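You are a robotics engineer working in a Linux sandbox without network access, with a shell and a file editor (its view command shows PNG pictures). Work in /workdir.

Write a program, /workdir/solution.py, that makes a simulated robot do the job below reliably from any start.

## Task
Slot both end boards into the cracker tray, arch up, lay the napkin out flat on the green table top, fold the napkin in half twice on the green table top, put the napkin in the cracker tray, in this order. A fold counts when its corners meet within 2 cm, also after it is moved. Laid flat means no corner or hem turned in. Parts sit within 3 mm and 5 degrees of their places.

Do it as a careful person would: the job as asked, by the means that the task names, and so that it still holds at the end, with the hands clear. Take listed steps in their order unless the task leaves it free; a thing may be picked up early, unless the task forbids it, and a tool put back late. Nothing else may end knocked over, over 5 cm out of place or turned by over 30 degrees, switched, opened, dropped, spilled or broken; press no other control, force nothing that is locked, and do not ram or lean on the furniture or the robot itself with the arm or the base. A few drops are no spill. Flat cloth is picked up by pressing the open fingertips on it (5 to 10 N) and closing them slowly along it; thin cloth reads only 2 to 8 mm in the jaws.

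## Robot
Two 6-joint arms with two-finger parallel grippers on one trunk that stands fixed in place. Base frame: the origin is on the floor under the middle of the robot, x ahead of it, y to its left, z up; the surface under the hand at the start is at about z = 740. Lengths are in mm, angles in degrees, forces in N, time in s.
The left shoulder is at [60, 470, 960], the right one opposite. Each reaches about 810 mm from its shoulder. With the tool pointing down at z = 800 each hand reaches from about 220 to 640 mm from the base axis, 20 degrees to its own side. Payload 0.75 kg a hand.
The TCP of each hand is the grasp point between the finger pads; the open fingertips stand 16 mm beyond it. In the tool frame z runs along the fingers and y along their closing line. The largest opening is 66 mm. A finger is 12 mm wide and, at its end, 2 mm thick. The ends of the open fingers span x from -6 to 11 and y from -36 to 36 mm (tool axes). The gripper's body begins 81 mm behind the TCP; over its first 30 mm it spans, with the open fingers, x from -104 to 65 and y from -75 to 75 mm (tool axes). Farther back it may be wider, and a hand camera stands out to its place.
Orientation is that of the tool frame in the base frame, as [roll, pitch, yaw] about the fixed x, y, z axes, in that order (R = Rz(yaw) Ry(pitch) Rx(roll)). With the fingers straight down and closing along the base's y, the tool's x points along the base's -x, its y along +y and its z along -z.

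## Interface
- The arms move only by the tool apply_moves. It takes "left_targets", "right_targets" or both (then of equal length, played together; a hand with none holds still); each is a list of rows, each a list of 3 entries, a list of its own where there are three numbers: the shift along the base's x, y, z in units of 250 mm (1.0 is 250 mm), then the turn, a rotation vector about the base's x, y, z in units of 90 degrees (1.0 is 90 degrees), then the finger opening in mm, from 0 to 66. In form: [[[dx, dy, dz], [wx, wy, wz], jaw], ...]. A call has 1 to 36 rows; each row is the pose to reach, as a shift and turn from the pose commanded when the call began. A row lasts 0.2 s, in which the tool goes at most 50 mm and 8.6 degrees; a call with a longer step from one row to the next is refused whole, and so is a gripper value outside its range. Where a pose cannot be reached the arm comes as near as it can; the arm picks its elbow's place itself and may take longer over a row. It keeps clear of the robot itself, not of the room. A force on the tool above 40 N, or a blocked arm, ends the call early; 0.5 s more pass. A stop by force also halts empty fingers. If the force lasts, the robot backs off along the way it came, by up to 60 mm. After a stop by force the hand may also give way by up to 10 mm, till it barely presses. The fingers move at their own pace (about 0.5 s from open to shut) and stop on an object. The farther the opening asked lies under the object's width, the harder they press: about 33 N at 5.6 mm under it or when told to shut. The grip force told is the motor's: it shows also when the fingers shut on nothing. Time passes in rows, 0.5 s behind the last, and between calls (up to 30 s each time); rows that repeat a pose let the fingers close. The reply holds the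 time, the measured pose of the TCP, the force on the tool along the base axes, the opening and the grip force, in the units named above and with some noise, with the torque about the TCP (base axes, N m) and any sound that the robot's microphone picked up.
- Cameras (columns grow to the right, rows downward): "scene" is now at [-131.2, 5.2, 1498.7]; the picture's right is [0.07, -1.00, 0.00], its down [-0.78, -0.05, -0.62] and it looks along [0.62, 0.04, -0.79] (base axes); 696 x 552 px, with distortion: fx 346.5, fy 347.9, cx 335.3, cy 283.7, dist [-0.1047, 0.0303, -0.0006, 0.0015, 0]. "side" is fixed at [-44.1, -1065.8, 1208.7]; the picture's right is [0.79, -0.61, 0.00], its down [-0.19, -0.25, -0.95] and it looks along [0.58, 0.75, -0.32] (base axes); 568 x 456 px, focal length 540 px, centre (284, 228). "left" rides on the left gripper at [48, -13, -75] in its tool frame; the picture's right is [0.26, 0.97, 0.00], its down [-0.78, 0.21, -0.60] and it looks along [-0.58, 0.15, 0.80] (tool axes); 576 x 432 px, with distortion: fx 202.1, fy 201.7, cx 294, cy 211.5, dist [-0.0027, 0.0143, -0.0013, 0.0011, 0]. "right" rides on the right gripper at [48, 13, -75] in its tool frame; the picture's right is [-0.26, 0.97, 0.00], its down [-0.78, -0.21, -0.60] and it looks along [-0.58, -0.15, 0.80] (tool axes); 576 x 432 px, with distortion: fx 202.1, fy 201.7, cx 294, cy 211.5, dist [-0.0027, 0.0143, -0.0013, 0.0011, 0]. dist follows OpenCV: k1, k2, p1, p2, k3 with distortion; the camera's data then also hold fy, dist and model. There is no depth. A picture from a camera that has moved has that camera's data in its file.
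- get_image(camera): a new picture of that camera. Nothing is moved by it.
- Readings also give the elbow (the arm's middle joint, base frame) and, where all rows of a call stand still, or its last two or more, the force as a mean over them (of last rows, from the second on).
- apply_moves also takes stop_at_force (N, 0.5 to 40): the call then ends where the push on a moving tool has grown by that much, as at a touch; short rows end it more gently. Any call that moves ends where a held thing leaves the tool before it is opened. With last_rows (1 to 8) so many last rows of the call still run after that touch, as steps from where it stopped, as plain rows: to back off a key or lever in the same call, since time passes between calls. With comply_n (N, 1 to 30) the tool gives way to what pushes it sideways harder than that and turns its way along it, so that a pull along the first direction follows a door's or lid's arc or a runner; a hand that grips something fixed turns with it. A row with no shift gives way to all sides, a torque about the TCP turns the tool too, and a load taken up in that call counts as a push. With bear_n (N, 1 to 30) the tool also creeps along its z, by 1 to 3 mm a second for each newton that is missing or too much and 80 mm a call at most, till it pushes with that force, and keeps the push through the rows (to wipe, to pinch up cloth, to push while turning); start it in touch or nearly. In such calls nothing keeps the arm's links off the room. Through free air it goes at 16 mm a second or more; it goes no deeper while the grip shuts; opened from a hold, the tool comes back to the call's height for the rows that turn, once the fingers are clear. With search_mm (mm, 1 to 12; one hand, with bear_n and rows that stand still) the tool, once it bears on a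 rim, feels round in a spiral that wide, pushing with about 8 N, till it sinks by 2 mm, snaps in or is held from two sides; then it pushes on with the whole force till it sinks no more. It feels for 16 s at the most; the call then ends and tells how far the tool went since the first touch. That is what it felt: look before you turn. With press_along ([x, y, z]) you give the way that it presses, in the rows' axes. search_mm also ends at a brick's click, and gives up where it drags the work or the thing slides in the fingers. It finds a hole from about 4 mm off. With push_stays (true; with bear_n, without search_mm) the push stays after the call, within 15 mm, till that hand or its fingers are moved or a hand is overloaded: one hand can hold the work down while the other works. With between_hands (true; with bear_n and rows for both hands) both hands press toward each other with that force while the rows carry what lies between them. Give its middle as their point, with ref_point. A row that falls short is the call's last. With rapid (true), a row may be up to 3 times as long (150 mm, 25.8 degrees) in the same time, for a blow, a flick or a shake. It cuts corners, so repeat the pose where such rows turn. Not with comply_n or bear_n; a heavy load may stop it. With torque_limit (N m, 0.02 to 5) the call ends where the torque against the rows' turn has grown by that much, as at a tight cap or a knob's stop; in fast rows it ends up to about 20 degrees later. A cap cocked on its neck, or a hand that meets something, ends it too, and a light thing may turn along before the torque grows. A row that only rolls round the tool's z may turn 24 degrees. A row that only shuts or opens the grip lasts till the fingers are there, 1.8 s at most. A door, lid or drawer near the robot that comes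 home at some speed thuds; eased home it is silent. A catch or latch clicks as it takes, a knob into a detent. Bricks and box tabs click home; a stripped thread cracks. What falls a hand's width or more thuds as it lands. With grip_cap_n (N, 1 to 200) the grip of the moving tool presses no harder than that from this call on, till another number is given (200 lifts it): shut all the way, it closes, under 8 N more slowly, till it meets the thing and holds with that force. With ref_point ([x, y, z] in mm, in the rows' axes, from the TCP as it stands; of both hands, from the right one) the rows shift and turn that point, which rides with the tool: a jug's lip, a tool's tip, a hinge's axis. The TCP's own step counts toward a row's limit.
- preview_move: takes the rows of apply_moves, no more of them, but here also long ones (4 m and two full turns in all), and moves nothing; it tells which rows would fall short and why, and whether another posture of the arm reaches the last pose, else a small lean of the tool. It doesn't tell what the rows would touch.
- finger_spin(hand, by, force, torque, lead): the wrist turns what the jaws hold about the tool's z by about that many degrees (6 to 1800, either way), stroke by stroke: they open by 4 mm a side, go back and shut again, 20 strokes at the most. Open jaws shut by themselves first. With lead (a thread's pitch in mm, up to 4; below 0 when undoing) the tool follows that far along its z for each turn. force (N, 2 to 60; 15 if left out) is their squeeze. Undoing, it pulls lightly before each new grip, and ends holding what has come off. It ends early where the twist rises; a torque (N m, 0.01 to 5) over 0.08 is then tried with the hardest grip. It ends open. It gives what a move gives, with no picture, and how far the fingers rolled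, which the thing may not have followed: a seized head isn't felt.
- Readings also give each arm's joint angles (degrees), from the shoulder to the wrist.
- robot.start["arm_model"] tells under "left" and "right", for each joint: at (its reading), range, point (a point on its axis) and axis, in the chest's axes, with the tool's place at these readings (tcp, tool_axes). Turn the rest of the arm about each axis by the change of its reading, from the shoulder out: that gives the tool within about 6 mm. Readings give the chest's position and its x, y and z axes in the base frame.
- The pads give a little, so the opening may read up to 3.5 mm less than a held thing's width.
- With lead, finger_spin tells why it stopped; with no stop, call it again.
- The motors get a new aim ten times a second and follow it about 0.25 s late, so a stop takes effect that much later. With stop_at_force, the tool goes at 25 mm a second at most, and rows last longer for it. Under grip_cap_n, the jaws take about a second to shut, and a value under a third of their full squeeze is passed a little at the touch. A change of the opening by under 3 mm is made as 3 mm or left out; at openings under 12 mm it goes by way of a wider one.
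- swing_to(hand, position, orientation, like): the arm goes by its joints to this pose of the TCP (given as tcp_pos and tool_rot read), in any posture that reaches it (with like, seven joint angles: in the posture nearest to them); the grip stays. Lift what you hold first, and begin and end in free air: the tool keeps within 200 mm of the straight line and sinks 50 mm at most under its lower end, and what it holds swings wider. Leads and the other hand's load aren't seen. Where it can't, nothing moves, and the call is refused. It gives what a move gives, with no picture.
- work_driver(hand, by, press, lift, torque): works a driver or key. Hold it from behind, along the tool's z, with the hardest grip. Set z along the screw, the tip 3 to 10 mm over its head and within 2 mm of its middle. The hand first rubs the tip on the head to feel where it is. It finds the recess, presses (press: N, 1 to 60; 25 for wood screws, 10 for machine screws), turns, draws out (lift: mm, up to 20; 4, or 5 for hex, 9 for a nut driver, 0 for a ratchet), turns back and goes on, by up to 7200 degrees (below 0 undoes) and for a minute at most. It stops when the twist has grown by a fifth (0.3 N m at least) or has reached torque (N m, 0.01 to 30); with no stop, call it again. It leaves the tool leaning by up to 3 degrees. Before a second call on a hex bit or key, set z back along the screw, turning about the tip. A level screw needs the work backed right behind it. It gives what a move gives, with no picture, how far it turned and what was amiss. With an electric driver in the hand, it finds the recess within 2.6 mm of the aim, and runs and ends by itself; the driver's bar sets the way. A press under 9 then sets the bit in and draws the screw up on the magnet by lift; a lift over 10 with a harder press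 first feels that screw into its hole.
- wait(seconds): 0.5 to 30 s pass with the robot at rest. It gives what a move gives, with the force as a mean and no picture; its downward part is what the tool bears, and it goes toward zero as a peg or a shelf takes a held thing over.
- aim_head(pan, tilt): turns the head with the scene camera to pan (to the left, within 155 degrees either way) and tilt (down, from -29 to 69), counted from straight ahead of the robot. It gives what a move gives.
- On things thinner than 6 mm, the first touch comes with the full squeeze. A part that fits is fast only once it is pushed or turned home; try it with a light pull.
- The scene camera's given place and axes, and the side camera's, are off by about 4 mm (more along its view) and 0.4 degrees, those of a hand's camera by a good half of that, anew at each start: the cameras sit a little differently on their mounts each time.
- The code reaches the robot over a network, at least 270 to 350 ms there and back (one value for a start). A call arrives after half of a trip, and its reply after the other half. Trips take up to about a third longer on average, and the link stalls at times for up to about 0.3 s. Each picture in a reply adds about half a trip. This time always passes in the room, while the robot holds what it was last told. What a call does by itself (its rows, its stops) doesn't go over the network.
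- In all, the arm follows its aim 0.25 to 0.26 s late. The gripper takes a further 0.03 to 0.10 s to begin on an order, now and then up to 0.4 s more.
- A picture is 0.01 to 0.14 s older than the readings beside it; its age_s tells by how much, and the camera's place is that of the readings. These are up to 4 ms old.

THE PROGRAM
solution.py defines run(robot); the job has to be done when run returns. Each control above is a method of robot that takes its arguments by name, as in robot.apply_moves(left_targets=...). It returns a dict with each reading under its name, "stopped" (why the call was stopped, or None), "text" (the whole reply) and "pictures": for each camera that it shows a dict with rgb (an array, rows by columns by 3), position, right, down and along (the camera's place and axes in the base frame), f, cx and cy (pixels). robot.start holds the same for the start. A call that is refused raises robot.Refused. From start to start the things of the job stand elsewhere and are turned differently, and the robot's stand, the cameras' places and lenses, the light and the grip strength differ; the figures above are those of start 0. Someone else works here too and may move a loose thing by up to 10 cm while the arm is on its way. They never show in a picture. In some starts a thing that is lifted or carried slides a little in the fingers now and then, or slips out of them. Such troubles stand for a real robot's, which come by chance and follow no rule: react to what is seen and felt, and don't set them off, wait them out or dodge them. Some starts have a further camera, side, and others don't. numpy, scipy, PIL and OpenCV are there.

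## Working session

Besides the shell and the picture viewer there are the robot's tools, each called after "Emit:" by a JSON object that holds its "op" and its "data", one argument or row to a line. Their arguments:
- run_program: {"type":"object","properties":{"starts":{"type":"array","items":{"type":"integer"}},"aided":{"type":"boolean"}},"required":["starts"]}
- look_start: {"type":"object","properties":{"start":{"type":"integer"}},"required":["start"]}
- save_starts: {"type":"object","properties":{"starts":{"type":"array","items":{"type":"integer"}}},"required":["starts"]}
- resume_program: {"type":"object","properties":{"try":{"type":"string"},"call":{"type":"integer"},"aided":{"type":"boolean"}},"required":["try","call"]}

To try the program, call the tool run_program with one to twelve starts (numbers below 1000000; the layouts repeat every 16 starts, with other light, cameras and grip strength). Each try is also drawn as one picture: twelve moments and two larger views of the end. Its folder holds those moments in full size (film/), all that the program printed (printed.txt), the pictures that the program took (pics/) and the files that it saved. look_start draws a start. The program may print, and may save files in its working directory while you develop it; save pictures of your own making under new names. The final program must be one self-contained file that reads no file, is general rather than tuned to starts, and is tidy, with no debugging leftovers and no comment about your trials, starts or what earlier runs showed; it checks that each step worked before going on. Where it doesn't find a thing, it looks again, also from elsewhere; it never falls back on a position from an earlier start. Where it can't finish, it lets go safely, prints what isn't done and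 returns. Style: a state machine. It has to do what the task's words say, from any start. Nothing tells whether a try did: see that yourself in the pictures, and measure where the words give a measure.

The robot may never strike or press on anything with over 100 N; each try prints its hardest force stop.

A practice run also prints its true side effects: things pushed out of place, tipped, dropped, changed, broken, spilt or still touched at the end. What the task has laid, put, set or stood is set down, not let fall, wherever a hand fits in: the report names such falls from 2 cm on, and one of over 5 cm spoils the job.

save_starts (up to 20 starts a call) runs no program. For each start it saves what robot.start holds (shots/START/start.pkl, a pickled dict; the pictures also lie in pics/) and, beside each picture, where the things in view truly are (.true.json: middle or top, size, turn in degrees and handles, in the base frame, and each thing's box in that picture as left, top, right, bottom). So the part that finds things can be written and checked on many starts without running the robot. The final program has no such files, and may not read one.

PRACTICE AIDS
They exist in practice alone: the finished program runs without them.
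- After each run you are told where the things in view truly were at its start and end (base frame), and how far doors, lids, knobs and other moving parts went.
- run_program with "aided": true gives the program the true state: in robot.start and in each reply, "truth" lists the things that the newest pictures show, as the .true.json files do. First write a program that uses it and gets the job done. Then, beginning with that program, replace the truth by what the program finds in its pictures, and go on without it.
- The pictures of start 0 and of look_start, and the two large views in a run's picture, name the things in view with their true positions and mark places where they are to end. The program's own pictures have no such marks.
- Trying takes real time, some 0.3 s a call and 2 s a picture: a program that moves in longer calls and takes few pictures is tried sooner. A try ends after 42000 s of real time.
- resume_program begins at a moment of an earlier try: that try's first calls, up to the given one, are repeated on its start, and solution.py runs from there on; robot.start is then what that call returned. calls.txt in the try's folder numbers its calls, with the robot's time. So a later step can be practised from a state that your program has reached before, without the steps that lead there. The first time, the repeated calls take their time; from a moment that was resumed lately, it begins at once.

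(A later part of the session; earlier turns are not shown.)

```bash
cd /workdir; cat src/h_plans.py
```

```text
# ---------------------------------------------------------------- plans for the napkin

CORNER_INSET, HEM_INSET, CREASE_AHEAD, BITE_DEPTH, PIN_INSET = 15.0, 13.0, 15.0, 23.0, 32.0
WHOLE_HANG, HALF_HANG, WHOLE_SPAN = 290.0, 155.0, 298.0
DRAW_GAP, HEM_DRAW, HEM_LEAD, OVERHANG = 36.0, 40.0, 35.0, 68.0
HALF_DIAGONAL, GATHER_DEPTH, LONGEST_TWIST = SIDE / 4 * math.sqrt(2), 7.0, 120.0

# The second fold: degrees that the swung half has yet to go, and degrees by which its held part is raised about its diagonal.
SWING = ((90, 160), (90, 135), (90, 110), (85, 90), (70, 80), (55, 70), (40, 60), (28, 48), (18, 42), (8, 40), (6, 26),
         (4, 16), (3, 10))


class Lay:
    """A way to lay down cloth that hangs from the hands: they come down while they draw it along the table."""

    def __init__(self, end, line, way, run, over_edge=False):
        self.end, self.line, self.way, self.run = np.array([end[0], end[1], TABLE_Z]), line, way, run
        self.over_edge = over_edge
        self.across, self.travel = heading(line), heading(line + 90 * way)

    def rectangle(self, width, length):
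        """Points round the patch of table that reaches back from the hands' last place."""
        u, v = np.meshgrid(np.linspace(-length, 0, 13), np.linspace(-width / 2, width / 2, 13))
        rim = (np.abs(v) == width / 2) | (u == 0) | (u == -length)
        return self.end + u[rim, None] * self.travel + v[rim, None] * self.across

    def descent(self, length, low):
        """Marks (way still to go, height) for the point between the hands, from hanging free to this low one."""
        first, second = np.array([[self.run, length + 12], [self.run - 45, length - 18]])
        return [first, second, (second + low) / 2, low]

    def fold_course(self):
        return self.places(self.descent(HALF_HANG, (max(self.run - 1.3 * HALF_HANG - 30, 12), 15)) + [(0, 6)])

    def hem_course(self):
        """For cloth held near its leading end: the hands set it down short of its place and then draw it on."""
        short = HEM_LEAD + HEM_DRAW
        last = [(short - 20, 16), (HEM_LEAD, 12)] if self.over_edge else [(short, 3), (HEM_LEAD, 3)]
        return self.places(self.descent(WHOLE_HANG, (short - 4, 20)) + last)

    def places(self, marks):
        return [self.end - back * self.travel + UP * height for back, height in marks]


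class Pair:
    """Two hands that hold cloth between them, and how each is turned to the line from right to left."""

    def __init__(self, poses, ease=2.0):
        self.poses, self.ease = poses, ease
        left, right = (tip_of(T) for _, T in sorted(poses.items(), key=lambda item: item[0].name))
        self.middle, self.line, self.span = (left + right) / 2, bearing(left - right), np.linalg.norm((left - right)[:2])

    def station(self, middle, line=None):
        swing = 0.0 if line is None else wrap(line - self.line)
        half = heading(self.line + swing) * (self.span - self.ease) / 2
        return {arm: (middle + (half if arm.name == "left" else -half) + UP * arm.floor, tool_yaw(T) + swing)
                for arm, T in self.poses.items()}

    def outward(self, arm):
        return heading(self.line) * (1 if arm.name == "left" else -1)


def strain(lay, span, height, lead=0.0):
    """A cost that grows as the hands get toward the end of their reach in a lay."""
    cost = 0.0
    for middle, easy in ((lay.end - lead * lay.travel, 640), (lay.end - lay.run * lay.travel, 770 - 0.15 * height)):
        for name, sign in (("left", 0.5), ("right", -0.5)):
            cost += (max(math.dist((middle + sign * span * lay.across)[:2], SHOULDER[name][:2]) - easy, 0) / 35) ** 2
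    return cost


def lays(table, width, length, lines, ways, runs, overhang):
    """(cost, lay) of the lays that leave cloth of this size on the free table; overhang is the mm that cost 1."""
    ends = np.stack(np.meshgrid(np.arange(230, 700, 10.0), np.arange(-130, 300, 12.0), [0.0]), axis=-1).reshape(-1, 1, 3)
    front = max(table.near, NEAREST_TOUCH - 12)
    for line, way in itertools.product(lines, ways):
        shape = Lay((0, 0), line, way, 0)
        near, over = table.crowding(ends + shape.rectangle(width, length), 12, front + 8)
        costs = near / 6 + over / overhang + table.crowding(ends + shape.rectangle(width, 1), 0, front + 20)[1]
        swept = [table.crowding(ends + shape.rectangle(width, run), 4, PLATFORM_X + 22) for run in runs]
        swept = np.array([(near + over) / 10 + (max(runs) - run) / 35 for (near, over), run in zip(swept, runs)])
        costs = costs + swept.min(axis=0)
        for k in np.flatnonzero(costs < costs.min() + 6):
            yield costs[k], Lay(ends[k, 0], line, way, runs[swept[:, k].argmin()])


def lay_paths(table, pair, lay, course, lift=True, twist=0.0):
    """Paths that take held cloth to the start of a lay's course and along it, or None."""
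    top = np.array([pair.middle[0], pair.middle[1], course[0][2]])
    stations = [pair.station(pair.middle + UP * 30), pair.station(top)] if lift else []
    stations.append(pair.station((top + course[0]) / 2 + UP * 15, pair.line + wrap(lay.line - pair.line) / 2))
    return table.carry(pair.poses, stations + [pair.station(place, lay.line) for place in course], twist)


def best_lay(ranked, paths_of):
    """The best (lay, paths) of the first few (cost, lay) that are unlike each other, or None."""
    plans, tried = [], []
    for cost, lay in sorted(ranked, key=lambda item: item[0]):
        if len(tried) >= 30 or plans and (len(tried) >= 8 or min(plan[0] for plan in plans) < cost + 0.6):
            break
        if any(np.linalg.norm(lay.end - other.end) + 100 * np.linalg.norm(lay.travel - other.travel)
               + 0.7 * abs(lay.run - other.run) * lay.over_edge < 22 for other in tried):
            continue
        tried.append(lay)
        paths = paths_of(lay)
        if paths:
            plans.append((cost + 0.7 * sum(askew(path[-1]) for path in paths.values()), lay, paths))
    return min(plans, key=lambda plan: plan[0])[1:] if plans else None


def free_middle(table):
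    """The middle of the place where the napkin has most room to lie open within both arms' reach."""
    def cost(item):
        return item[0] + (np.linalg.norm(item[1].end - [400 + SIDE / 2, 50, TABLE_Z]) / 50) ** 2

    lay = min(lays(table, SIDE + 20, SIDE, [90], [-1], [SIDE], 6), key=cost)[1]
    return lay.end - SIDE / 2 * lay.travel


def openings(table, home, way, span):
    """(cost, lay) of the lays that spread the whole napkin, toward the robot (way 1) or away from it.

    Where there is room in front of the table, its leading hem may also be left hanging over the edge.
    """
    found = [(cost + (np.linalg.norm(lay.end - SIDE / 2 * lay.travel - home) / 45) ** 2 + ((lay.line - 90) / 25) ** 2, lay)
             for cost, lay in lays(table, SIDE + 10, SIDE, (70, 80, 90, 100, 110), [way], (360, 385, 410), 8)]
    if way > 0 and table.edge - OVERHANG > NEAREST_TOUCH - 10:
        found += [(3.5 + max(WHOLE_SPAN - span, 0) / 40 + abs(aside) / 12 + (385 - run) / 35,
                   Lay((table.edge - OVERHANG, home[1] + aside), 90, way, run, True)) for aside in (0, -24) for run in (385, 350)]
    return [(cost + strain(lay, span, WHOLE_HANG, HEM_LEAD), lay) for cost, lay in found]


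def hem_first(table, paths, travel):
    """The paths of a hem course with the fingers pointing ahead while they come down, so that the hem lands ahead."""
    def pointing(arm, T):
        ahead = math.degrees(math.asin(T[:3, 2] @ travel))
        turned = (about_tips(T, np.cross(travel, UP) * max(lean - ahead, 0)) for lean in (26, 18, 10))
        return next((P for P in turned if arm.slack(P) > 3 and table.admits(P, 2)), T)

    return {arm: path[:-3] + [pointing(arm, T) for T in path[-3:-1]] + path[-2:] for arm, path in paths.items()}


def plan_opening(table, pair, home, way):
    """(lay, paths) that lay hanging cloth out open, in this way if it can be."""
    for way in (way, -way):
        plan = best_lay(openings(table, home, way, pair.span),
                        lambda lay: lay_paths(table, pair, lay, lay.hem_course(), lift=False, twist=36))
        if plan:
            return plan[0], hem_first(table, plan[1], plan[0].travel)
    raise Setback("there is no room to lay the napkin out")


def plan_lift(table, pair, home):
    """Paths that lift held cloth off the table, with the hands side by side over its free middle; or None."""
    top = np.array([min(home[0], 420), min(home[1], 90), TABLE_Z + SIDE + 30])
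    swing = wrap(90 - pair.line)
    return table.carry(pair.poses, [pair.station(pair.middle + UP * 30)] + [
        pair.station(pair.middle + (top - pair.middle) * [part ** 2, part ** 2, part], pair.line + swing * part ** 2)
        for part in (0.45, 0.75, 1.0)])


def plan_setting_down(table, holding, home):
    """Paths that lift held cloth clear of the tray and trail it down onto the table's free middle."""
    middle = np.mean([arm.tip for arm in holding], axis=0)
    top = np.array([middle[0], middle[1], max(middle[2], TABLE_Z + 300)])
    ways = [np.array([1.0, 0, 0]), np.array([0, -1.0, 0])][::1 if middle[1] > home[1] - 160 else -1]
    for way, reach in itertools.product(ways, (1.0, 0.5, 0.0)):
        places = [home + way * ahead * reach + UP * height for ahead, height in ((90, top[2] - TABLE_Z), (-10, 150), (-110, 10))]
        paths = table.carry({arm: arm.pose for arm in holding}, [
            {arm: (arm.tip + place - middle, tool_yaw(arm.pose)) for arm in holding} for place in [top] + places])
        if paths:
            return paths
    return {arm: arm.nearest(shifted(arm.pose, UP * (TABLE_Z + LOW_THINGS + 10 - middle[2]))) for arm in holding}


def edge_grasps(table, cloth, arms, a, b, margin):
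    """(cost, poses) to pinch the cloth at both ends of a stretch of its outline, for either order of the hands."""
    ends, found = [], []
    for tip, along in ((a, unit(b - a)), (b, unit(a - b))):
        spots = [(cloth.spot(tip, bearing(along) + 90 + skew, PINCH_GAP, margin), skew) for skew in (0, -15, 15, -30, 30, -50, 50)]
        ends.append((tip, along, [(spot, skew) for spot, skew in spots if spot is not None]))
    for order in (ends, ends[::-1]):
        if order[0][1][1] < 0.3:
            found.append(best_together({arm: [
                (0.5 * cost + (abs(skew) / 25) ** 1.5 + max(np.linalg.norm(spot - tip) - 44, 0) / 10, T) for spot, skew in spots
                for cost, T in table.stances(arm, spot, bearing(along) + 90 + skew)]
                for arm, (tip, along, spots) in zip(arms, order)}, PINCH_GAP))
    return [grasp for grasp in found if grasp and Pair(grasp[1]).span > 110]


def plan_hang(table, edges, cloth, arms, home, margin):
    """(cost, poses, way to lay) for the best of these edges to lift the napkin by; or None."""
    lay_cost = {way: min(cost for cost, _ in openings(table, home, way, WHOLE_SPAN)) for way in (1, -1)}
    plans = []
    for cost, a, b in edges[:8]:
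        if plans and cost > min(plan[0] for plan in plans) - 0.3:
            break
        for effort, poses in edge_grasps(table, cloth, arms, a, b, margin):
            pair = Pair(poses)
            way = 1 if np.cross(b - a, UP) @ heading(pair.line + 90) > 0 else -1
            if plan_lift(table, pair, home):
                plans.append((cost + 0.4 * effort + 0.15 * (lay_cost[way] - min(lay_cost.values())) + 0.7 * (way < 0), poses, way))
    return min(plans, key=lambda plan: plan[0], default=None)


def plan_peel(table, cloth, arm, side):
    """(pose, path) to pinch the napkin's tip on this side and carry it over the rest, to the table's free left part; or None."""
    tip, end = cloth.outline[np.argmax(cloth.outline @ side)], np.array([table.near + 110, 380, TABLE_Z + 10])
    spots = [(along, cloth.spot(tip, along, PINCH_GAP, 13)) for along in range(0, 180, 30)]
    grasps = [(cost + np.linalg.norm(spot - tip) / 10, T) for along, spot in spots if spot is not None
              for cost, T in table.stances(arm, spot, along)]
    for _, T in sorted(grasps, key=lambda grasp: grasp[0])[:6]:
        path = table.carry({arm: T}, [{arm: (tip_of(T) + part * (end - tip_of(T)) + UP * height, tool_yaw(T))}
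                                      for part, height in ((0.03, 30), (0.25, 200), (0.55, 230), (0.8, 90), (1, 0))])
        if path:
            return {arm: T}, path
    return None


def plan_drag(table, cloth, arms, goal):
    """{arm: path} for a stroke that slides the napkin toward a goal by its foremost part; or None."""
    shift, options = goal - cloth.middle, []
    inner = cloth.points[table.chart.value(cloth.depth, cloth.points) > 16]
    for arm, ahead in itertools.product(arms, (200, 50, 0) if len(inner) else ()):
        start = inner[np.linalg.norm(inner - cloth.middle - ahead * unit(shift), axis=1).argmin()]
        for part in (1.0, 0.8, 0.6):
            found = table.strokes(arm, np.linspace(start, start + part * shift, 3))
            options += [(cost + 10 * (1 - part) + (200 - ahead) / 150, {arm: path}) for cost, path in found]
            if found:
                break
    return min(options, key=lambda option: option[0])[1] if options else None


def resting_place(table, arms, home):
    """The corners of the best place for the open napkin: on the free table as far as that has room, and handy for folding."""
    places = []
    for dx, dy, yaw in itertools.product(range(-24, 41, 4), range(-48, 49, 12), (0, -3, 3, -6, 6)):
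        corners = home + [dx, dy, 0] + (SIDE / 2 + 3) * np.array([[-1, -1, 0], [1, -1, 0], [1, 1, 0], [-1, 1, 0]]) @ rot_z(yaw).T
        near, over = table.crowding(np.linspace(corners, np.roll(corners, -1, axis=0), 40).reshape(-1, 3), 14, table.near + 26)
        reach = max(math.dist(corners[:2, :2].mean(axis=0), SHOULDER["right"][:2]) - 560, 0)
        places.append((near / 3 + 3 * max(near - 12, 0) + (over / 9) ** 2 + reach / 15 + (dx / 40) ** 2 + (dy / 50) ** 2 + abs(yaw) / 5, corners))
    places = [(cost, fold_grasp(table, arms, (corners[[0, 2]] + corners[[1, 3]]) / 2 + [8, 0, 0]), corners)
              for cost, corners in sorted(places, key=lambda place: place[0])[:20]]
    return min(places, key=lambda place: place[0] + (0.3 * place[1][0] if place[1] else 10))[2]


def pair_strokes(table, arms, courses, spin=0.0):
    """Paths for the left and the right fingertips through a series of pairs of points; or None."""
    choice = best_together({arm: table.strokes(arm, courses[:, k], spin) for k, arm in enumerate(arms)}, STROKE_GAP)
    return choice and choice[1]


def plan_turn(table, cloth, arms, end, spin):
    """Strokes that turn the napkin counter-clockwise by this angle while its middle goes to this place; or None."""
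    start = cloth.middle

    def courses(points, bulge):
        return np.array([start + part * (end - start) + np.multiply(bulge, math.sin(math.pi * part))
                         + (points - start) @ rot_z(part * spin).T for part in np.linspace(0, 1, 7)])

    options = []
    for bulge in itertools.product(range(-100, 21, 20), range(-20, 101, 20), [0]):
        near, over = table.crowding(courses(cloth.outline[::4], bulge)[1:-1].reshape(-1, 3), 10, table.near)
        options.append((near + (over / 45) ** 2 + np.linalg.norm(bulge) / 50, bulge))
    for line, (cost, bulge), part in itertools.product((90, 72, 55), sorted(options)[:6], (0.8, 0.68, 0.56, 0.44)):
        across = heading(line - spin / 2)
        extent = np.percentile((cloth.points - start) @ across, [100, 0])
        grips = [cloth.spot(start + part * reach * across, 0, 0, 16) for reach in extent]
        strokes = cost < 22 and all(grip is not None for grip in grips) and pair_strokes(table, arms, courses(grips, bulge), spin)
        if strokes:
            return strokes
    return None


def plan_swivel(table, cloth, arms, home, a, b):
    """Strokes that bring this edge of the napkin to where both hands can take it, toward the robot if that is the nearer way."""
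    facing = bearing(np.cross(b - a, UP))
    spin = -facing if abs(facing) < 55 else wrap(180 - facing)
    for part in (0.8, 0.55):
        x, y, _ = min(home + (np.array([a, b]) - cloth.middle) @ rot_z(part * spin).T - SHOULDER["right"], key=lambda end: end[1])
        beyond = x - math.sqrt(max(565 ** 2 - max(y - 120, 0) ** 2, 400 ** 2))
        strokes = plan_turn(table, cloth, arms, home - [np.clip(beyond, 0, 110), 0, 0], part * spin)
        if strokes:
            return strokes
    return None


def plan_shove(table, cloth, arms, rest):
    """Strokes that stretch the napkin sideways and push it toward the robot until its near part hangs over the edge; or None."""
    far = table.edge + SIDE - np.clip(2 * cloth.tuck + 30, 80, 110)
    sides = np.array([unit(cloth.corners[3] - cloth.corners[2]), unit(cloth.corners[0] - cloth.corners[1])])
    for back, inset in itertools.product((0, 25, 50), (42, 60)):
        x = max(NEAREST_TOUCH + 4, table.edge + 22, table.near + 8) + back
        starts = cloth.corners[[2, 1]] + (far - x) * sides + np.outer([inset, -inset], cloth.normals[RIGHT_HEM])
        ends = [[x, rest[:, 1].mean() + side * (SIDE / 2 + 5 - inset), TABLE_Z] for side in (1, -1)]
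        strokes = pair_strokes(table, arms, np.linspace(starts, ends, 3))
        if strokes:
            return strokes
    return None


def plan_draw_back(table, cloth, corners, rest):
    """Strokes that draw the napkin to its resting place, each hand as near to a far corner as it reaches; or None."""
    options = {arm: [] for arm in corners}
    for (arm, k), back, inward in itertools.product(corners.items(), range(0, 201, 40), (0, 50, 100)):
        side = 2 * k - 3
        start = cloth.spot(cloth.peaks[k] - [back, side * inward, 0], 0, 0, 16)
        if start is not None and len(options[arm]) < 40:
            course = np.linspace(start, start + rest[k] - cloth.corners[k] + [0, 2 * side, 0], 3)
            options[arm] += [(cost + (back + inward) / 20, path) for cost, path in table.strokes(arm, course)]
    choice = best_together(options, STROKE_GAP)
    return choice and choice[1]


def plan_smoothing(table, arms, corner, outward):
    """(arm, first pose, last pose) for fingertips that pass from inside the napkin to the tip of this corner; or None."""
    options = [(cost, arm, *path) for arm in arms for cost, path in table.strokes(arm, corner - np.outer([44, 11], outward))]
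    return min(options, key=lambda option: option[0])[1:] if options else None


def fold_grasp(table, arms, ends):
    """The best (cost, poses) to pinch a line across the napkin near both ends, with wrist roll to spare in the left hand."""
    left_end, right_end = sorted(ends, key=lambda end: -end[1])
    inward, options = unit(right_end - left_end), {}
    for arm, end, sign in zip(arms, (left_end, right_end), (1, -1)):
        options[arm] = [(cost + (skew / 15) ** 2, T) for skew in (0, -12, 12, -24, 24, -36, 36) for cost, T in table.stances(
            arm, end + sign * inward * (HEM_INSET + PINCH_GAP / 2 * math.sin(math.radians(abs(skew)))), bearing(inward) + 90 + skew)
            if sign < 0 or T[:3, 0] @ inward > 0]
    return best_together(options, PINCH_GAP)


def swing_path(table, arm, T, other_end, travel):
    """The path, or None, on which a hand swings its end of a crease round by way of the hems onto the other end.

    The half that goes along turns over on its diagonal. It is kept up toward the end, or it would drag the lying half.
    """
    centre = np.r_[((tip_of(T) + other_end) / 2 + CREASE_AHEAD * travel)[:2], TABLE_Z]
    home = (other_end - centre) * [1, 1, 0]
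    sweep = wrap(bearing(home) - bearing(tip_of(T) - centre))
    lever = unit(travel + unit((other_end - tip_of(T)) * [1, 1, 0]))
    stations = []
    for to_go, raised in SWING:
        part, (cosine, sine, _) = 1 - to_go / 180, heading(raised)
        spoke = home * (1 - 0.02 * min(1, 4 * math.sin(math.pi * part))) + (home @ lever) * (lever * (cosine - 1) + UP * sine)
        turned = 180 * np.sign(sweep) * part + wrap(bearing(spoke) - bearing(home))
        stations.append({arm: (centre + rot_z(sweep * (part - 1)) @ spoke + UP * arm.floor, tool_yaw(T) + turned)})
    return table.carry({arm: T}, stations)


def tray_distance(tray, points):
    """How far points lie from the tray's outline."""
    return np.linalg.norm(np.maximum(np.abs(apply(inverse(tray), points)[..., :2]) - [125, 128], 0), axis=-1)


def plan_fold(table, arms, corners, tray):
    """(grasp poses, lay, paths) that halve the napkin with the hems far, where the left hand can halve it again."""
    left, right = arms
    middles = (corners + np.roll(corners, -1, axis=0)) / 2

    def handiness(lay):
        near_end = lay.end - lay.across * pair.span / 2
        centre = lay.end - lay.across * SIDE / 4 - lay.travel * (SIDE / 4 - CREASE_AHEAD)
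        corner = np.array([max(centre[0], table.near + HALF_DIAGONAL + 10), centre[1] - HALF_DIAGONAL, TABLE_Z])
        gap = tray_distance(tray, corner) - 55
        return (max(gap / 70, -gap / 12) ** 2 + ((corner[0] - centre[0]) / 30) ** 2 + ((lay.line - 90) / 15) ** 2
                + (max(math.dist(near_end[:2], SHOULDER["left"][:2]) - 570, 0) / 14) ** 2
                + (max(math.dist(corner[:2], SHOULDER["right"][:2]) - 560, 0) / 40) ** 2
                + (wrap(lay.line - pair.line) / 50) ** 2 + strain(lay, pair.span, HALF_HANG))

    def paths_of(lay):
        paths = lay_paths(table, pair, lay, lay.fold_course())
        return paths and swing_path(table, left, paths[left][-1], tip_of(paths[right][-1]), lay.travel) and paths

    grasps = filter(None, (fold_grasp(table, arms, middles[[k, k + 2]]) for k in (0, 1)))
    for _, poses in sorted(grasps, key=lambda grasp: grasp[0] + abs(wrap(Pair(grasp[1]).line - 90)) / 20):
        pair = Pair(poses, ease=0.0)
        plan = best_lay([(cost + handiness(lay), lay) for cost, lay in lays(
            table, pair.span + 30, HALF_HANG + 8, (80, 90, 100), [1], (200, 225), 1)], paths_of)
        if plan:
            return (poses, *plan)
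    return None


class Haul:
    """The way of the folded napkin, drawn by one corner, over the tray's left side and along a diagonal of its floor."""

    def __init__(self, tray, centre):
        self.frame = pose(tray[:3, 3], rot_z(wrap(yaw_of(tray), 90) - 90))
        over_board = abs(self.frame[:3, 0] @ tray[:3, 1]) > 0.7
        self.rim = TRAY_FLOOR + BOARD_HEIGHT if over_board else WALL_TOP
        self.side = 1 if apply(inverse(self.frame), centre)[1] < 15 else -1
        self.direction = unit((self.place(-125, -52, 0) - centre) * [1, 1, 0])
        self.end = self.place(81, 79, TRAY_FLOOR)

    def place(self, inward, aside, height):
        return apply(self.frame, [inward, self.side * aside, height])

    @property
    def tail(self):
        """Where the opposite corner comes to lie, and the way it points."""
        corner = self.place(-72, -62, TRAY_FLOOR)
        return corner, unit(corner - self.end)

    def path(self, arm, T):
        """Poses from this one on, or None. The hand stays above the rim until little of the napkin is left outside."""
        marks = [(-125, -52, self.rim + 42, 0, 0), (-60, -52, self.rim + 58, 8, 0), (0, -28, self.rim / 3 + 92, 30, 0),
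                 (48, 28, 76, 44, 4), (76, 66, 42, 47, 8), (81, 79, TRAY_FLOOR + 4, 45, 10)]
        ahead, about = yaw_of(self.frame), 180 * (T[:3, 0] @ self.direction < 0)
        poses = [tip_pose(self.place(inward, aside, height + arm.floor), ahead + about + self.side * yaw, lean, ahead + self.side * yaw)
                 for inward, aside, height, yaw, lean in marks]
        poses = [arm.nearest(P) for P in [shifted(blend(T, poses[0], 0.5), UP * 10)] + poses]
        return poses if min(map(arm.slack, poses)) > 0 and arm.follows([T] + poses) else None


def plan_tidy(table, arm, corner, outward, spread):
    """(pose, opening) for fingertips on the tray's floor about the tips of the napkin's corner, clear of the rim; or None."""
    found, wanted = [], min(spread + 36, WIDE_GAP)
    for less, back, turn in itertools.product((0, 8, 16), (0, 6, 12, 20), (0, -15, 15, -30, 30)):
        if found and min(option[0] for option in found) < less / 6 + back / 4 + abs(turn) / 15:
            continue
        stances = table.stances(arm, corner - outward * (GATHER_DEPTH + back), bearing(outward) + 90 + turn, wanted - less, TRAY_FLOOR)
        found += [(less / 6 + back / 4 + abs(turn) / 15 + cost / 4 + (T[:3, 0] @ outward < 0), T, wanted - less) for cost, T in stances]
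    return min(found, key=lambda option: option[0])[1:] if found else None


def plan_twist(table, arms, cloth, outward, tray):
    """(arm, first pose, last pose) for open fingertips that turn this corner of the folded napkin toward the tray; or None.

    They turn clockwise, which draws the top layer back from where the second fold has left it.
    """
    centre, places, found = cloth.corners.mean(axis=0), [], []
    for shift in itertools.product(range(-30, 31, 6), range(-30, 31, 6), [0]):
        direction = Haul(tray, centre + shift).direction
        corners = centre + shift + HALF_DIAGONAL * np.array([heading(bearing(direction) + 90 * k) for k in range(4)])
        gap = tray_distance(tray, corners[0]) - 50
        places.append((np.dot(table.crowding(corners, 8, table.near + 6), [0.2, 0.2]) + max(gap / 90, -gap / 8) ** 2
                       + (np.linalg.norm(shift) / 28) ** 2, np.array(shift), wrap(bearing(direction) - bearing(outward))))
    _, shift, angle = min(places, key=lambda place: place[0])
    angle = max(wrap(angle + 120) - 120, -LONGEST_TWIST)
    for arm, yaw, lean in itertools.product(arms, range(0, 360, 15), (0, 10, 20)):
        first, last = (touch_pose(centre + part * shift, yaw + part * angle, lean, None, WIDE_GAP) for part in (0, 1))
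        slack = min(table.bears(arm, blend(first, last, part), WIDE_GAP) for part in (0, 0.5, 1))
        if slack > 0 and abs(arm.joints(first)[5] - arm.joints(last)[5]) < abs(angle) + 30:
            found.append((effort(arm, first, slack) + effort(arm, last, slack) + lean / 10, arm, first, last))
    return min(found, key=lambda option: option[0])[1:] if found else None


def plan_straddle(table, pinning, arm, corner, outward, suits=lambda T: True):
    """Poses for an arm's open fingertips on either side of the napkin's corner and the other's on the opposite one; or None."""
    stances = table.stances(arm, corner - outward * BITE_DEPTH, bearing(outward) + 90, WIDE_GAP)
    pins = table.strokes(pinning, [corner - outward * (2 * HALF_DIAGONAL - PIN_INSET)])
    choice = best_together({pinning: [(cost, T) for cost, (T,) in pins],
                            arm: [(cost + 4 * (T[:3, 0] @ outward < 0), T) for cost, T in stances if suits(T)]}, WIDE_GAP)
    return choice and choice[1]
```

```bash
cd /workdir; cat dev/e53.py dev/trace.py dev/harness.py dev/p.py; cat dev/g3.py
```

```text
# CW twist; ironing on half of the starts; in-tray trials after the end
CAP=2400
def own(): return np.array(R.thing('napkin')[0]['own_corners'])
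def iron(J,sides=(1,-1)):
    H=J.hands; K,r=J.cloth.corner_toward(J.open_corner); C,_=J.cloth.corner_toward(-r); w=np.cross(UP,r)
    for s in sides:
        D,_=J.cloth.corner_toward(s*w); along=unit(D-C); inw=unit(K-D); n=np.linalg.norm(D-C)
        for at in (42,n/2+4,n-38):
            P=C+along*at+inw*11
            o=[(c+(a is J.right)*0.2,a,T) for a in J.arms for c,T in J.table.stances(a,P,bearing(along),WIDE_GAP)]
            if not o: note('iron: no stance'); continue
            _,a,T=min(o,key=lambda x:x[0])
            other=J.left if a is J.right else J.right
            J.rig.park(other)
            if a.tip[2]<TABLE_Z+50: J.rig.move({a:shifted(T,UP*35)},jaw=STROKE_GAP,speed=120); H.lower({a:T})
            else: H.approach({a:T},STROKE_GAP)
            H.bear({a:[(a.pose,STROKE_GAP)]*3},10)
            lv=H.righted(a,-1.3*tilt_of(a.pose))
            H.bear({a:[(lv,STROKE_GAP)]*2+[(lv,g) for g in np.linspace(STROKE_GAP,WIDE_GAP,7)[1:]]+[(lv,WIDE_GAP)]},10)
            J.rig.move({a:shifted(a.pose,UP*35)},speed=100)
        note('ironed',s,naps())
def trial(J):
    H,a=J.hands,J.right; C=own(); mid=np.array(R.thing('napkin')[0]['centre']); K=np.median(C,axis=0); r=unit((K-mid)*[1,1,0]); K[2]=TABLE_Z+TRAY_FLOOR
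    note('TRIAL',naps())
    for back,by in ((75,35),):
        o=J.table.strokes(a,[K-r*back,K-r*(back-by)])
        if not o: note('no stroke'); continue
        P=min(o,key=lambda x:x[0])[1]; over=shifted(P[0],UP*(BOARD_HEIGHT+8))
        J.rig.travel({a:over},jaw=STROKE_GAP,height=860); H.lower({a:P[0]}); H.bear({a:[(a.pose,STROKE_GAP)]*2},4); note('touched',naps())
        J.rig.move({a:shifted(P[1],(a.pose-P[0])[:3,3])},speed=30,hold=1,bear_n=4,press_along=DOWN); note('stroked',naps())
        H.rise([a]); J.rig.park(a); J.view_napkin()
def experiment(R):
    J=Job(R); J.deadline+=1e5; state='orient'; seq=''; ironing=int(R.start['left_tcp_pos'][0]*10)%2; ironed=False
    while state!='done':
        if time.time()-R.t0>CAP and state in("hang","drag","shove","turn","retrieve","peel"): seq+='$'; break
        if state=='fold': ironed=False
        if state=='gather' and ironing and not ironed:
            ironed=True; seq+='I'
            try: iron(J)
            except Setback as e: note('iron setback',e)
            state='check_fold'; continue
        seq+={'spread':'','check_fold':'','set_down':'!','shove':'i','smooth':'m','draw_back':'','stow':'T','fold':'F','fetch_board':'b','seat_board':'','orient':'','count_boards':'?','tidy':'y','inspect':'','tug':'u'}.get(state,state[0])
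        state=J.step(state)
    keepjob(J); print(); print(seq,J.steps_done,naps()[-26:],end=' ')
    if J.steps_done==4: trial(J); print('trial',naps()[-22:])
def safe(f,*a,**k):
    try: f(*a,**k)
    except Exception as e: note('HOOK FAILED',repr(e))
def wrapm(owner,name,after=None,before=None):
    f=getattr(owner,name) if not isinstance(owner,dict) else owner[name]
    def g(*a,**k):
        if before: safe(before,*a,**k)
        try: r=f(*a,**k)
        except Setback as e:
            note('SETBACK in',name,e); raise
        if after: safe(after,r,*a,**k)
        return r
    if isinstance(owner,dict): owner[name]=g
    else: setattr(owner,name,g)
def tb():
    return [(t['name'][:5],t['centre'],t['yaw'],t['tilt']) for n in ('cracker tray','end board') for t in R.thing(n)]
def keepjob(J):
    d=dict(head=J.rig.head_error,arms={a.name:(a.offsets,a.mount,a.side,a.jaw) for a in (J.left,J.right)},floor=(J.left.floor,J.right.floor),
      tray=None if J.tray is None else J.tray[0].frame.world,extra=None if J.tray is None else J.tray[0].frame.world,grip=J.joiner.grip,
      vars={k:v for k,v in vars(J).items() if k not in('haul','rig','arms','left','right','joiner','hands','tray','table','cloth','plan')})
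    try: pickle.dump(d,open('state_%d.pkl'%(len(R.log)-1),'wb'))
    except Exception as e: note('keep failed',e)
    R.save()
def restorejob(J,path):
    d=pickle.load(open(path,'rb')); restore(J.rig,path); vars(J).update(d.get('vars',{}))
    J.visits={**dict.fromkeys(STATES,0),**J.visits}; J.setbacks={**dict.fromkeys(STATES,0),**J.setbacks}
    J.tray=tray_bodies(d['extra'],J.seated); J.joiner.grip=d.get('grip'); J.left.floor,J.right.floor=d.get('floor',(0,0))
def trace_states():
    for n in STATES:
        wrapm(Job,n,before=lambda J,n=n:(note('=====',n),keepjob(J)))
def watch_after(r,J,shots,free,others=()):
    held=[b for b in free if b.frame.parent is shots[0].hand]
    D=inverse(J.drift)@J.arm.pose
    note('watch',(r*100).round().tolist(),'drift',D[:3,3]-J.arm.pose[:3,3],turn_vector(J.drift[:3,:3].T))
    note('   fit',[(b.frame.world[:3,3].round(1).tolist(),round(yaw_of(b.frame.world),1)) for b in free],[b.frame.play.change for b in held],'true',tb())
wrapm(Joiner,'measure',watch_after)
wrapm(Joiner,'go',lambda r,J,path,**k:note('go err',(inverse(J.drift)@J.arm.pose)[:3,3]-path[-1][:3,3],turn_vector((inverse(J.drift)@J.arm.pose)[:3,:3]@path[-1][:3,:3].T),'F',J.arm.force,'gap',J.arm.gap))
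wrapm(Joiner,'take',lambda r,J,*a:note('took gap',J.arm.gap,'F',J.arm.force,J.grip[:3,3],tb()))
wrapm(Joiner,'pull',lambda r,J,*a:note('pulled',tb()))
wrapm(Joiner,'lift',lambda r,J,*a:note('lifted',J.arm.gap,tb()))
wrapm(Joiner,'seat',lambda r,J,*a:note('seated',tb()))
wrapm(globals(),'plan_pull',lambda r,*a:note('plan pull',r[0][1,3],yaw_of(r[0])))
wrapm(globals(),'calibrate',lambda r,rig,sc,views,t:note('calib',len(views),r[:3,3],yaw_of(r),rig.left.offsets,rig.right.offsets,tb()))
trace_states()
def nap():
    n=R.thing('napkin')
    return (n[0]['own_corners'],'top',n[0]['top_z'],'open',n[0]['lies_open']) if n else ('unseen',)
def naps():
    n=R.thing('napkin')
    if not n: return 'unseen'
    C=np.array(n[0]['own_corners']); D=spatial.distance.pdist(C)
    return ' '.join('(%d,%d,%d)'%(c[0],c[1],c[2]-740) for c in C)+' top %d open %.2f d %s'%(n[0]['top_z']-740,n[0]['lies_open'],np.sort(D).round().astype(int))
def st(arms): return ' '.join('%s tip %s F %s gap %.1f fl %.1f'%(a.name[0],a.tip.round(),a.force.round(),a.gap,a.floor) for a in arms)
def view_after(r,J):
    c=J.cloth; note('VIEW',naps(),'stowed',J.table.stowed is not None,'near',J.table.near)
    if c is not None: note('   cloth',c.corners[:,:2].round().astype(int).tolist(),'len',c.lengths.round(),'blunt',c.blunt.round(),'rag',c.ragged.round(),'area %.2f skew %.0f flaws %.1f'%(c.share,c.skew,c.flaws()))
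wrapm(Job,'view_napkin',view_after)
wrapm(Hands,'pinch',lambda r,H,poses,*a:note('pinch',st(poses),naps()))
wrapm(Hands,'follow',lambda r,H,paths,*a,**k:note('follow',st(paths),naps()))
wrapm(Hands,'release',lambda r,H,arms,*a,**k:note('released',naps()))
wrapm(Hands,'draw',lambda r,H,paths,*a,**k:note('drawn',naps()))
wrapm(Hands,'unpinch',lambda r,H,arms,*a,**k:note('unpinched',naps()))
wrapm(Hands,'stretch',lambda r,H,a,b:(note('stretched',st([a,b]),'span %.0f'%np.linalg.norm(a.tip-b.tip)),H.rig.look()))
def posenote(poses): return ' '.join('%s %s yaw %.0f lean %.0f%s'%(a.name[0],tip_of(T)[:2].round(),tool_yaw(T),math.degrees(math.acos(min(-T[2,2],1))),' askew'*bool(askew(T))) for a,T in poses.items())
wrapm(Hands,'take',before=lambda H,poses,*a,**k:note('take',posenote(poses)))
wrapm(Hands,'draw',before=lambda H,S:note('stroke',*['%s by %s'%(posenote({a:P[0]}),(tip_of(P[-1])-tip_of(P[0]))[:2].round()) for a,P in S.items()]))
def laynote(lay): return 'end %s line %d travel %s run %d'%(lay.end[:2],lay.line,lay.travel[:2],lay.run)
wrapm(globals(),'plan_opening',lambda r,t,p,h,way:note('lay',laynote(r[0]),'FLIP' if r[0].way!=way else '',posenote({a:P[-1] for a,P in r[1].items()})))
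wrapm(globals(),'plan_fold',lambda r,*a:note('lay',r and laynote(r[1])))
wrapm(Cloth,'edges',lambda r,*a:note('edges',[(round(float(c),1),a[:2].astype(int).tolist(),b[:2].astype(int).tolist()) for c,a,b in r[:3]]))
wrapm(Job,'inspect',lambda r,J:note('END',naps(),tb()))
wrapm(Hands,'lay_out',lambda r,H,paths,*a:note('laid out',naps()))
wrapm(Hands,"bear",lambda r,H,rows,f,**k:note('  bear',f,*['%s tip %s tilt %.1f gap %.1f'%(a.name[0],a.tip.round(1),tilt_of(a.pose),a.gap) for a in rows],naps()[-22:]))
wrapm(globals(),'find_corner',lambda r,s,c,o:note('corner',c,'->',r,'out',o[:2]))
wrapm(Hands,'twist',lambda r,H,*a:note('twisted',naps()),before=lambda H,a,A,B:note('twist',posenote({a:A}),posenote({a:B})))
wrapm(Hands,"bite",lambda r,H,P,pin,arm,*a:H.rig.look(arm),before=lambda H,P,*a:note("bite",posenote(P)))
wrapm(Hands,'tips',lambda r,H,a,*k:note('sight',r[0][:2],'spread %.0f'%r[1],naps()))
wrapm(Hands,'straddle',lambda r,H,a,T,g,*o:note('straddled miss',(a.tip-g)[:2],naps()))
wrapm(Hands,"gather",before=lambda H,P,*a:note("gather",posenote(P)))
wrapm(Hands,'smooth',lambda r,H,*a:note('smoothed',naps()),before=lambda H,a,A,B:note('smooth',posenote({a:A}),posenote({a:B})))
wrapm(globals(),'plan_tidy',lambda r,t,a,c,o,s:note('plan_tidy',r and (posenote({a:r[0]}),r[1])))
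wrapm(Job,'tidy',lambda r,J:note('END',naps(),tb()))
def bnote(T): 
    M=T@BOARD_MIDDLE; return '%s yaw %.0f tilt %.0f'%(M[:3,3].round(),yaw_of(M),math.degrees(math.acos(np.clip(M[2,2],-1,1))))
wrapm(globals(),'spot_board',lambda r,*a:note('spot',r and bnote(r[0]),tb()))
wrapm(Joiner,'locate',lambda r,J,*a:note('located',bnote(r),tb()))
wrapm(Joiner,'close_on',lambda r,J,*a:note('closed gap',J.arm.gap,J.grip[:3,3],tb()),before=lambda J,b,o,g,*a:note('close on',posenote({J.arm:b[0].frame.world@g}),g[:3,3]))
wrapm(Joiner,'pass_on',lambda r,J:(note('passed',J.helper.gap,J.helper.force,J.arm.force),J.rig.look()))
wrapm(Joiner,'turn_upright',lambda r,J:note('upright',bnote(r),J.helper.gap))
wrapm(globals(),'plan_picking',lambda r,a,b,o,m:m==1.0 and note('plan_picking',r is not None))


# ================= dev harness (not part of the final program)
import pickle, time, traceback, os, sys
np.set_printoptions(precision=1, suppress=True, linewidth=200)
def _strip(r):
    r = dict(r)
    if r.get("pictures"): r["pictures"] = {k: {a: b for a, b in p.items() if a != "rgb"} for k, p in r["pictures"].items()}
    return r
class Recorder:
    def __init__(s, robot):
        s._r, s.start, s.Refused = robot, robot.start, robot.Refused
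        s.log = [("start", {}, _strip(robot.start), 0)]; s.truth = robot.start.get("truth"); s.t0 = time.time(); s.time = robot.start.get("time", 0)
        s.out = open("dev.txt", "w")
    def __getattr__(s, name):
        def f(**k):
            t = time.time()
            try: r = getattr(s._r, name)(**k)
            except s.Refused as e:
                s.log.append((name, k, {"refused": str(e)}, time.time() - t)); s.note("REFUSED", name, str(e)[:300]); raise
            s.log.append((name, k, _strip(r), time.time() - t))
            if r.get("truth"): s.truth = r["truth"]
            s.time = r.get("time", s.time)
            if r.get("stopped"): s.note("  stopped:", str(r["stopped"])[:200])
            for l in r.get("text", "").split("\n"):
                if "reach" in l or "sound" in l or "heard" in l: s.note("  text:", l[:200])
            return r
        return f
    def thing(s, name): return [t for t in s.truth or [] if t["name"] == name and "centre" in t]
    def note(s, *a):
        print("[%d t%.0f r%.0f]" % (len(s.log) - 1, s.time, time.time() - s.t0), *a, file=s.out); s.out.flush()
    def save(s): pickle.dump(s.log, open("log.pkl", "wb"))
R = None
def note(*a): R.note(*a)
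def keep(rig, extra=None):
    pickle.dump(dict(head=rig.head_error, extra=extra, arms={a.name: (a.offsets, a.mount, a.side, a.jaw) for a in (rig.left, rig.right)}), open("state_%d.pkl" % (len(R.log) - 1), "wb"))
    R.note("kept state")
def restore(rig, path):
    d = pickle.load(open(path, "rb")); rig.head_error = d["head"]; rig.head_doubt=(1.0,0.12)
    for a in (rig.left, rig.right): a.offsets, a.mount, a.side, a.jaw = d["arms"][a.name]
    return d["extra"]
def run(robot):
    global R
    R = Recorder(robot)
    try: experiment(R)
    except Exception:
        R.note(traceback.format_exc()); print(traceback.format_exc()[-150:])
    finally:
        R.save(); print("calls", len(R.log) - 1, "sim %.0f real %.0f" % (R.time, time.time() - R.t0))
def sub(f,a,b,n=1):
    f='/workdir/src/'+f+('' if f.endswith('.py') else '.py')
    s=open(f).read(); assert s.count(a)>=1,(f,a); assert n!=1 or s.count(a)==1,(f,a,s.count(a)); open(f,'w').write(s.replace(a,b))
def between(f,a,b,new):
    f='/workdir/src/'+f+('' if f.endswith('.py') else '.py')
    s=open(f).read(); i=s.index(a); j=s.index(b,i) if b else len(s); open(f,'w').write(s[:i]+new+s[j:])
# offsets of layers in the napkin's own frame (lateral ccw, radial) at each stage, relative to the bottom layer
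from g1 import *
import pickle,math
def table(run):
  for d,n,Ls,i,j in folds(run):
    seg=Ls[i:j]; rel=[l for l in seg if '] released' in l]
    if len(rel)<2: continue
    L=pickle.load(open(d+'/log.pkl','rb'))
    flat=corners([l for l in Ls[:i] if 'VIEW' in l][-1]); A=corners(rel[0]); st=np.argsort(A[:,1]); S,M=st[:2],st[2:]
    far=flat[:,0]>flat[:,0].mean(); T,B=(S if far[S[0]] else S[::-1]); I,O=(M if far[M[0]] else M[::-1])
    out='%s.%d o%+3.0f '%(d.split('start')[1].rjust(3),n,(A[B]-A[T]+A[O]-A[I])[1]/2); last=None; sight=0
    for l in seg[seg.index(rel[1]):]:
        if not('VIEW' in l or '] sight' in l): continue
        k=int(l.split()[0][1:]); t=[t for t in L[k][2]['truth'] if t['name']=='napkin'][0]; C=np.array(t['own_corners']); r=(C[[B,T]].mean(0)-t['centre'])[:2]; r/=np.linalg.norm(r); w=np.array([-r[1],r[0]])
        a=math.degrees(math.atan2(r[1],r[0])); D=(C-C[B])[:,:2]
        s=' '.join('%3.0f,%-3.0f'%(D[q]@w,D[q]@r) for q in (T,I,O))
        if 'VIEW' in l and (last is None or abs((a-last+180)%360-180)>12 or 'stowed True' in l):
            out+='|%s %s'%('TRAY' if 'stowed True' in l else '' if last is None else '%+4.0f'%((a-last+180)%360-180),s)
        elif 'VIEW' in l: out+='|G %s'%s
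        last=a
    print(out)
if __name__=='__main__': table(sys.argv[1])
```

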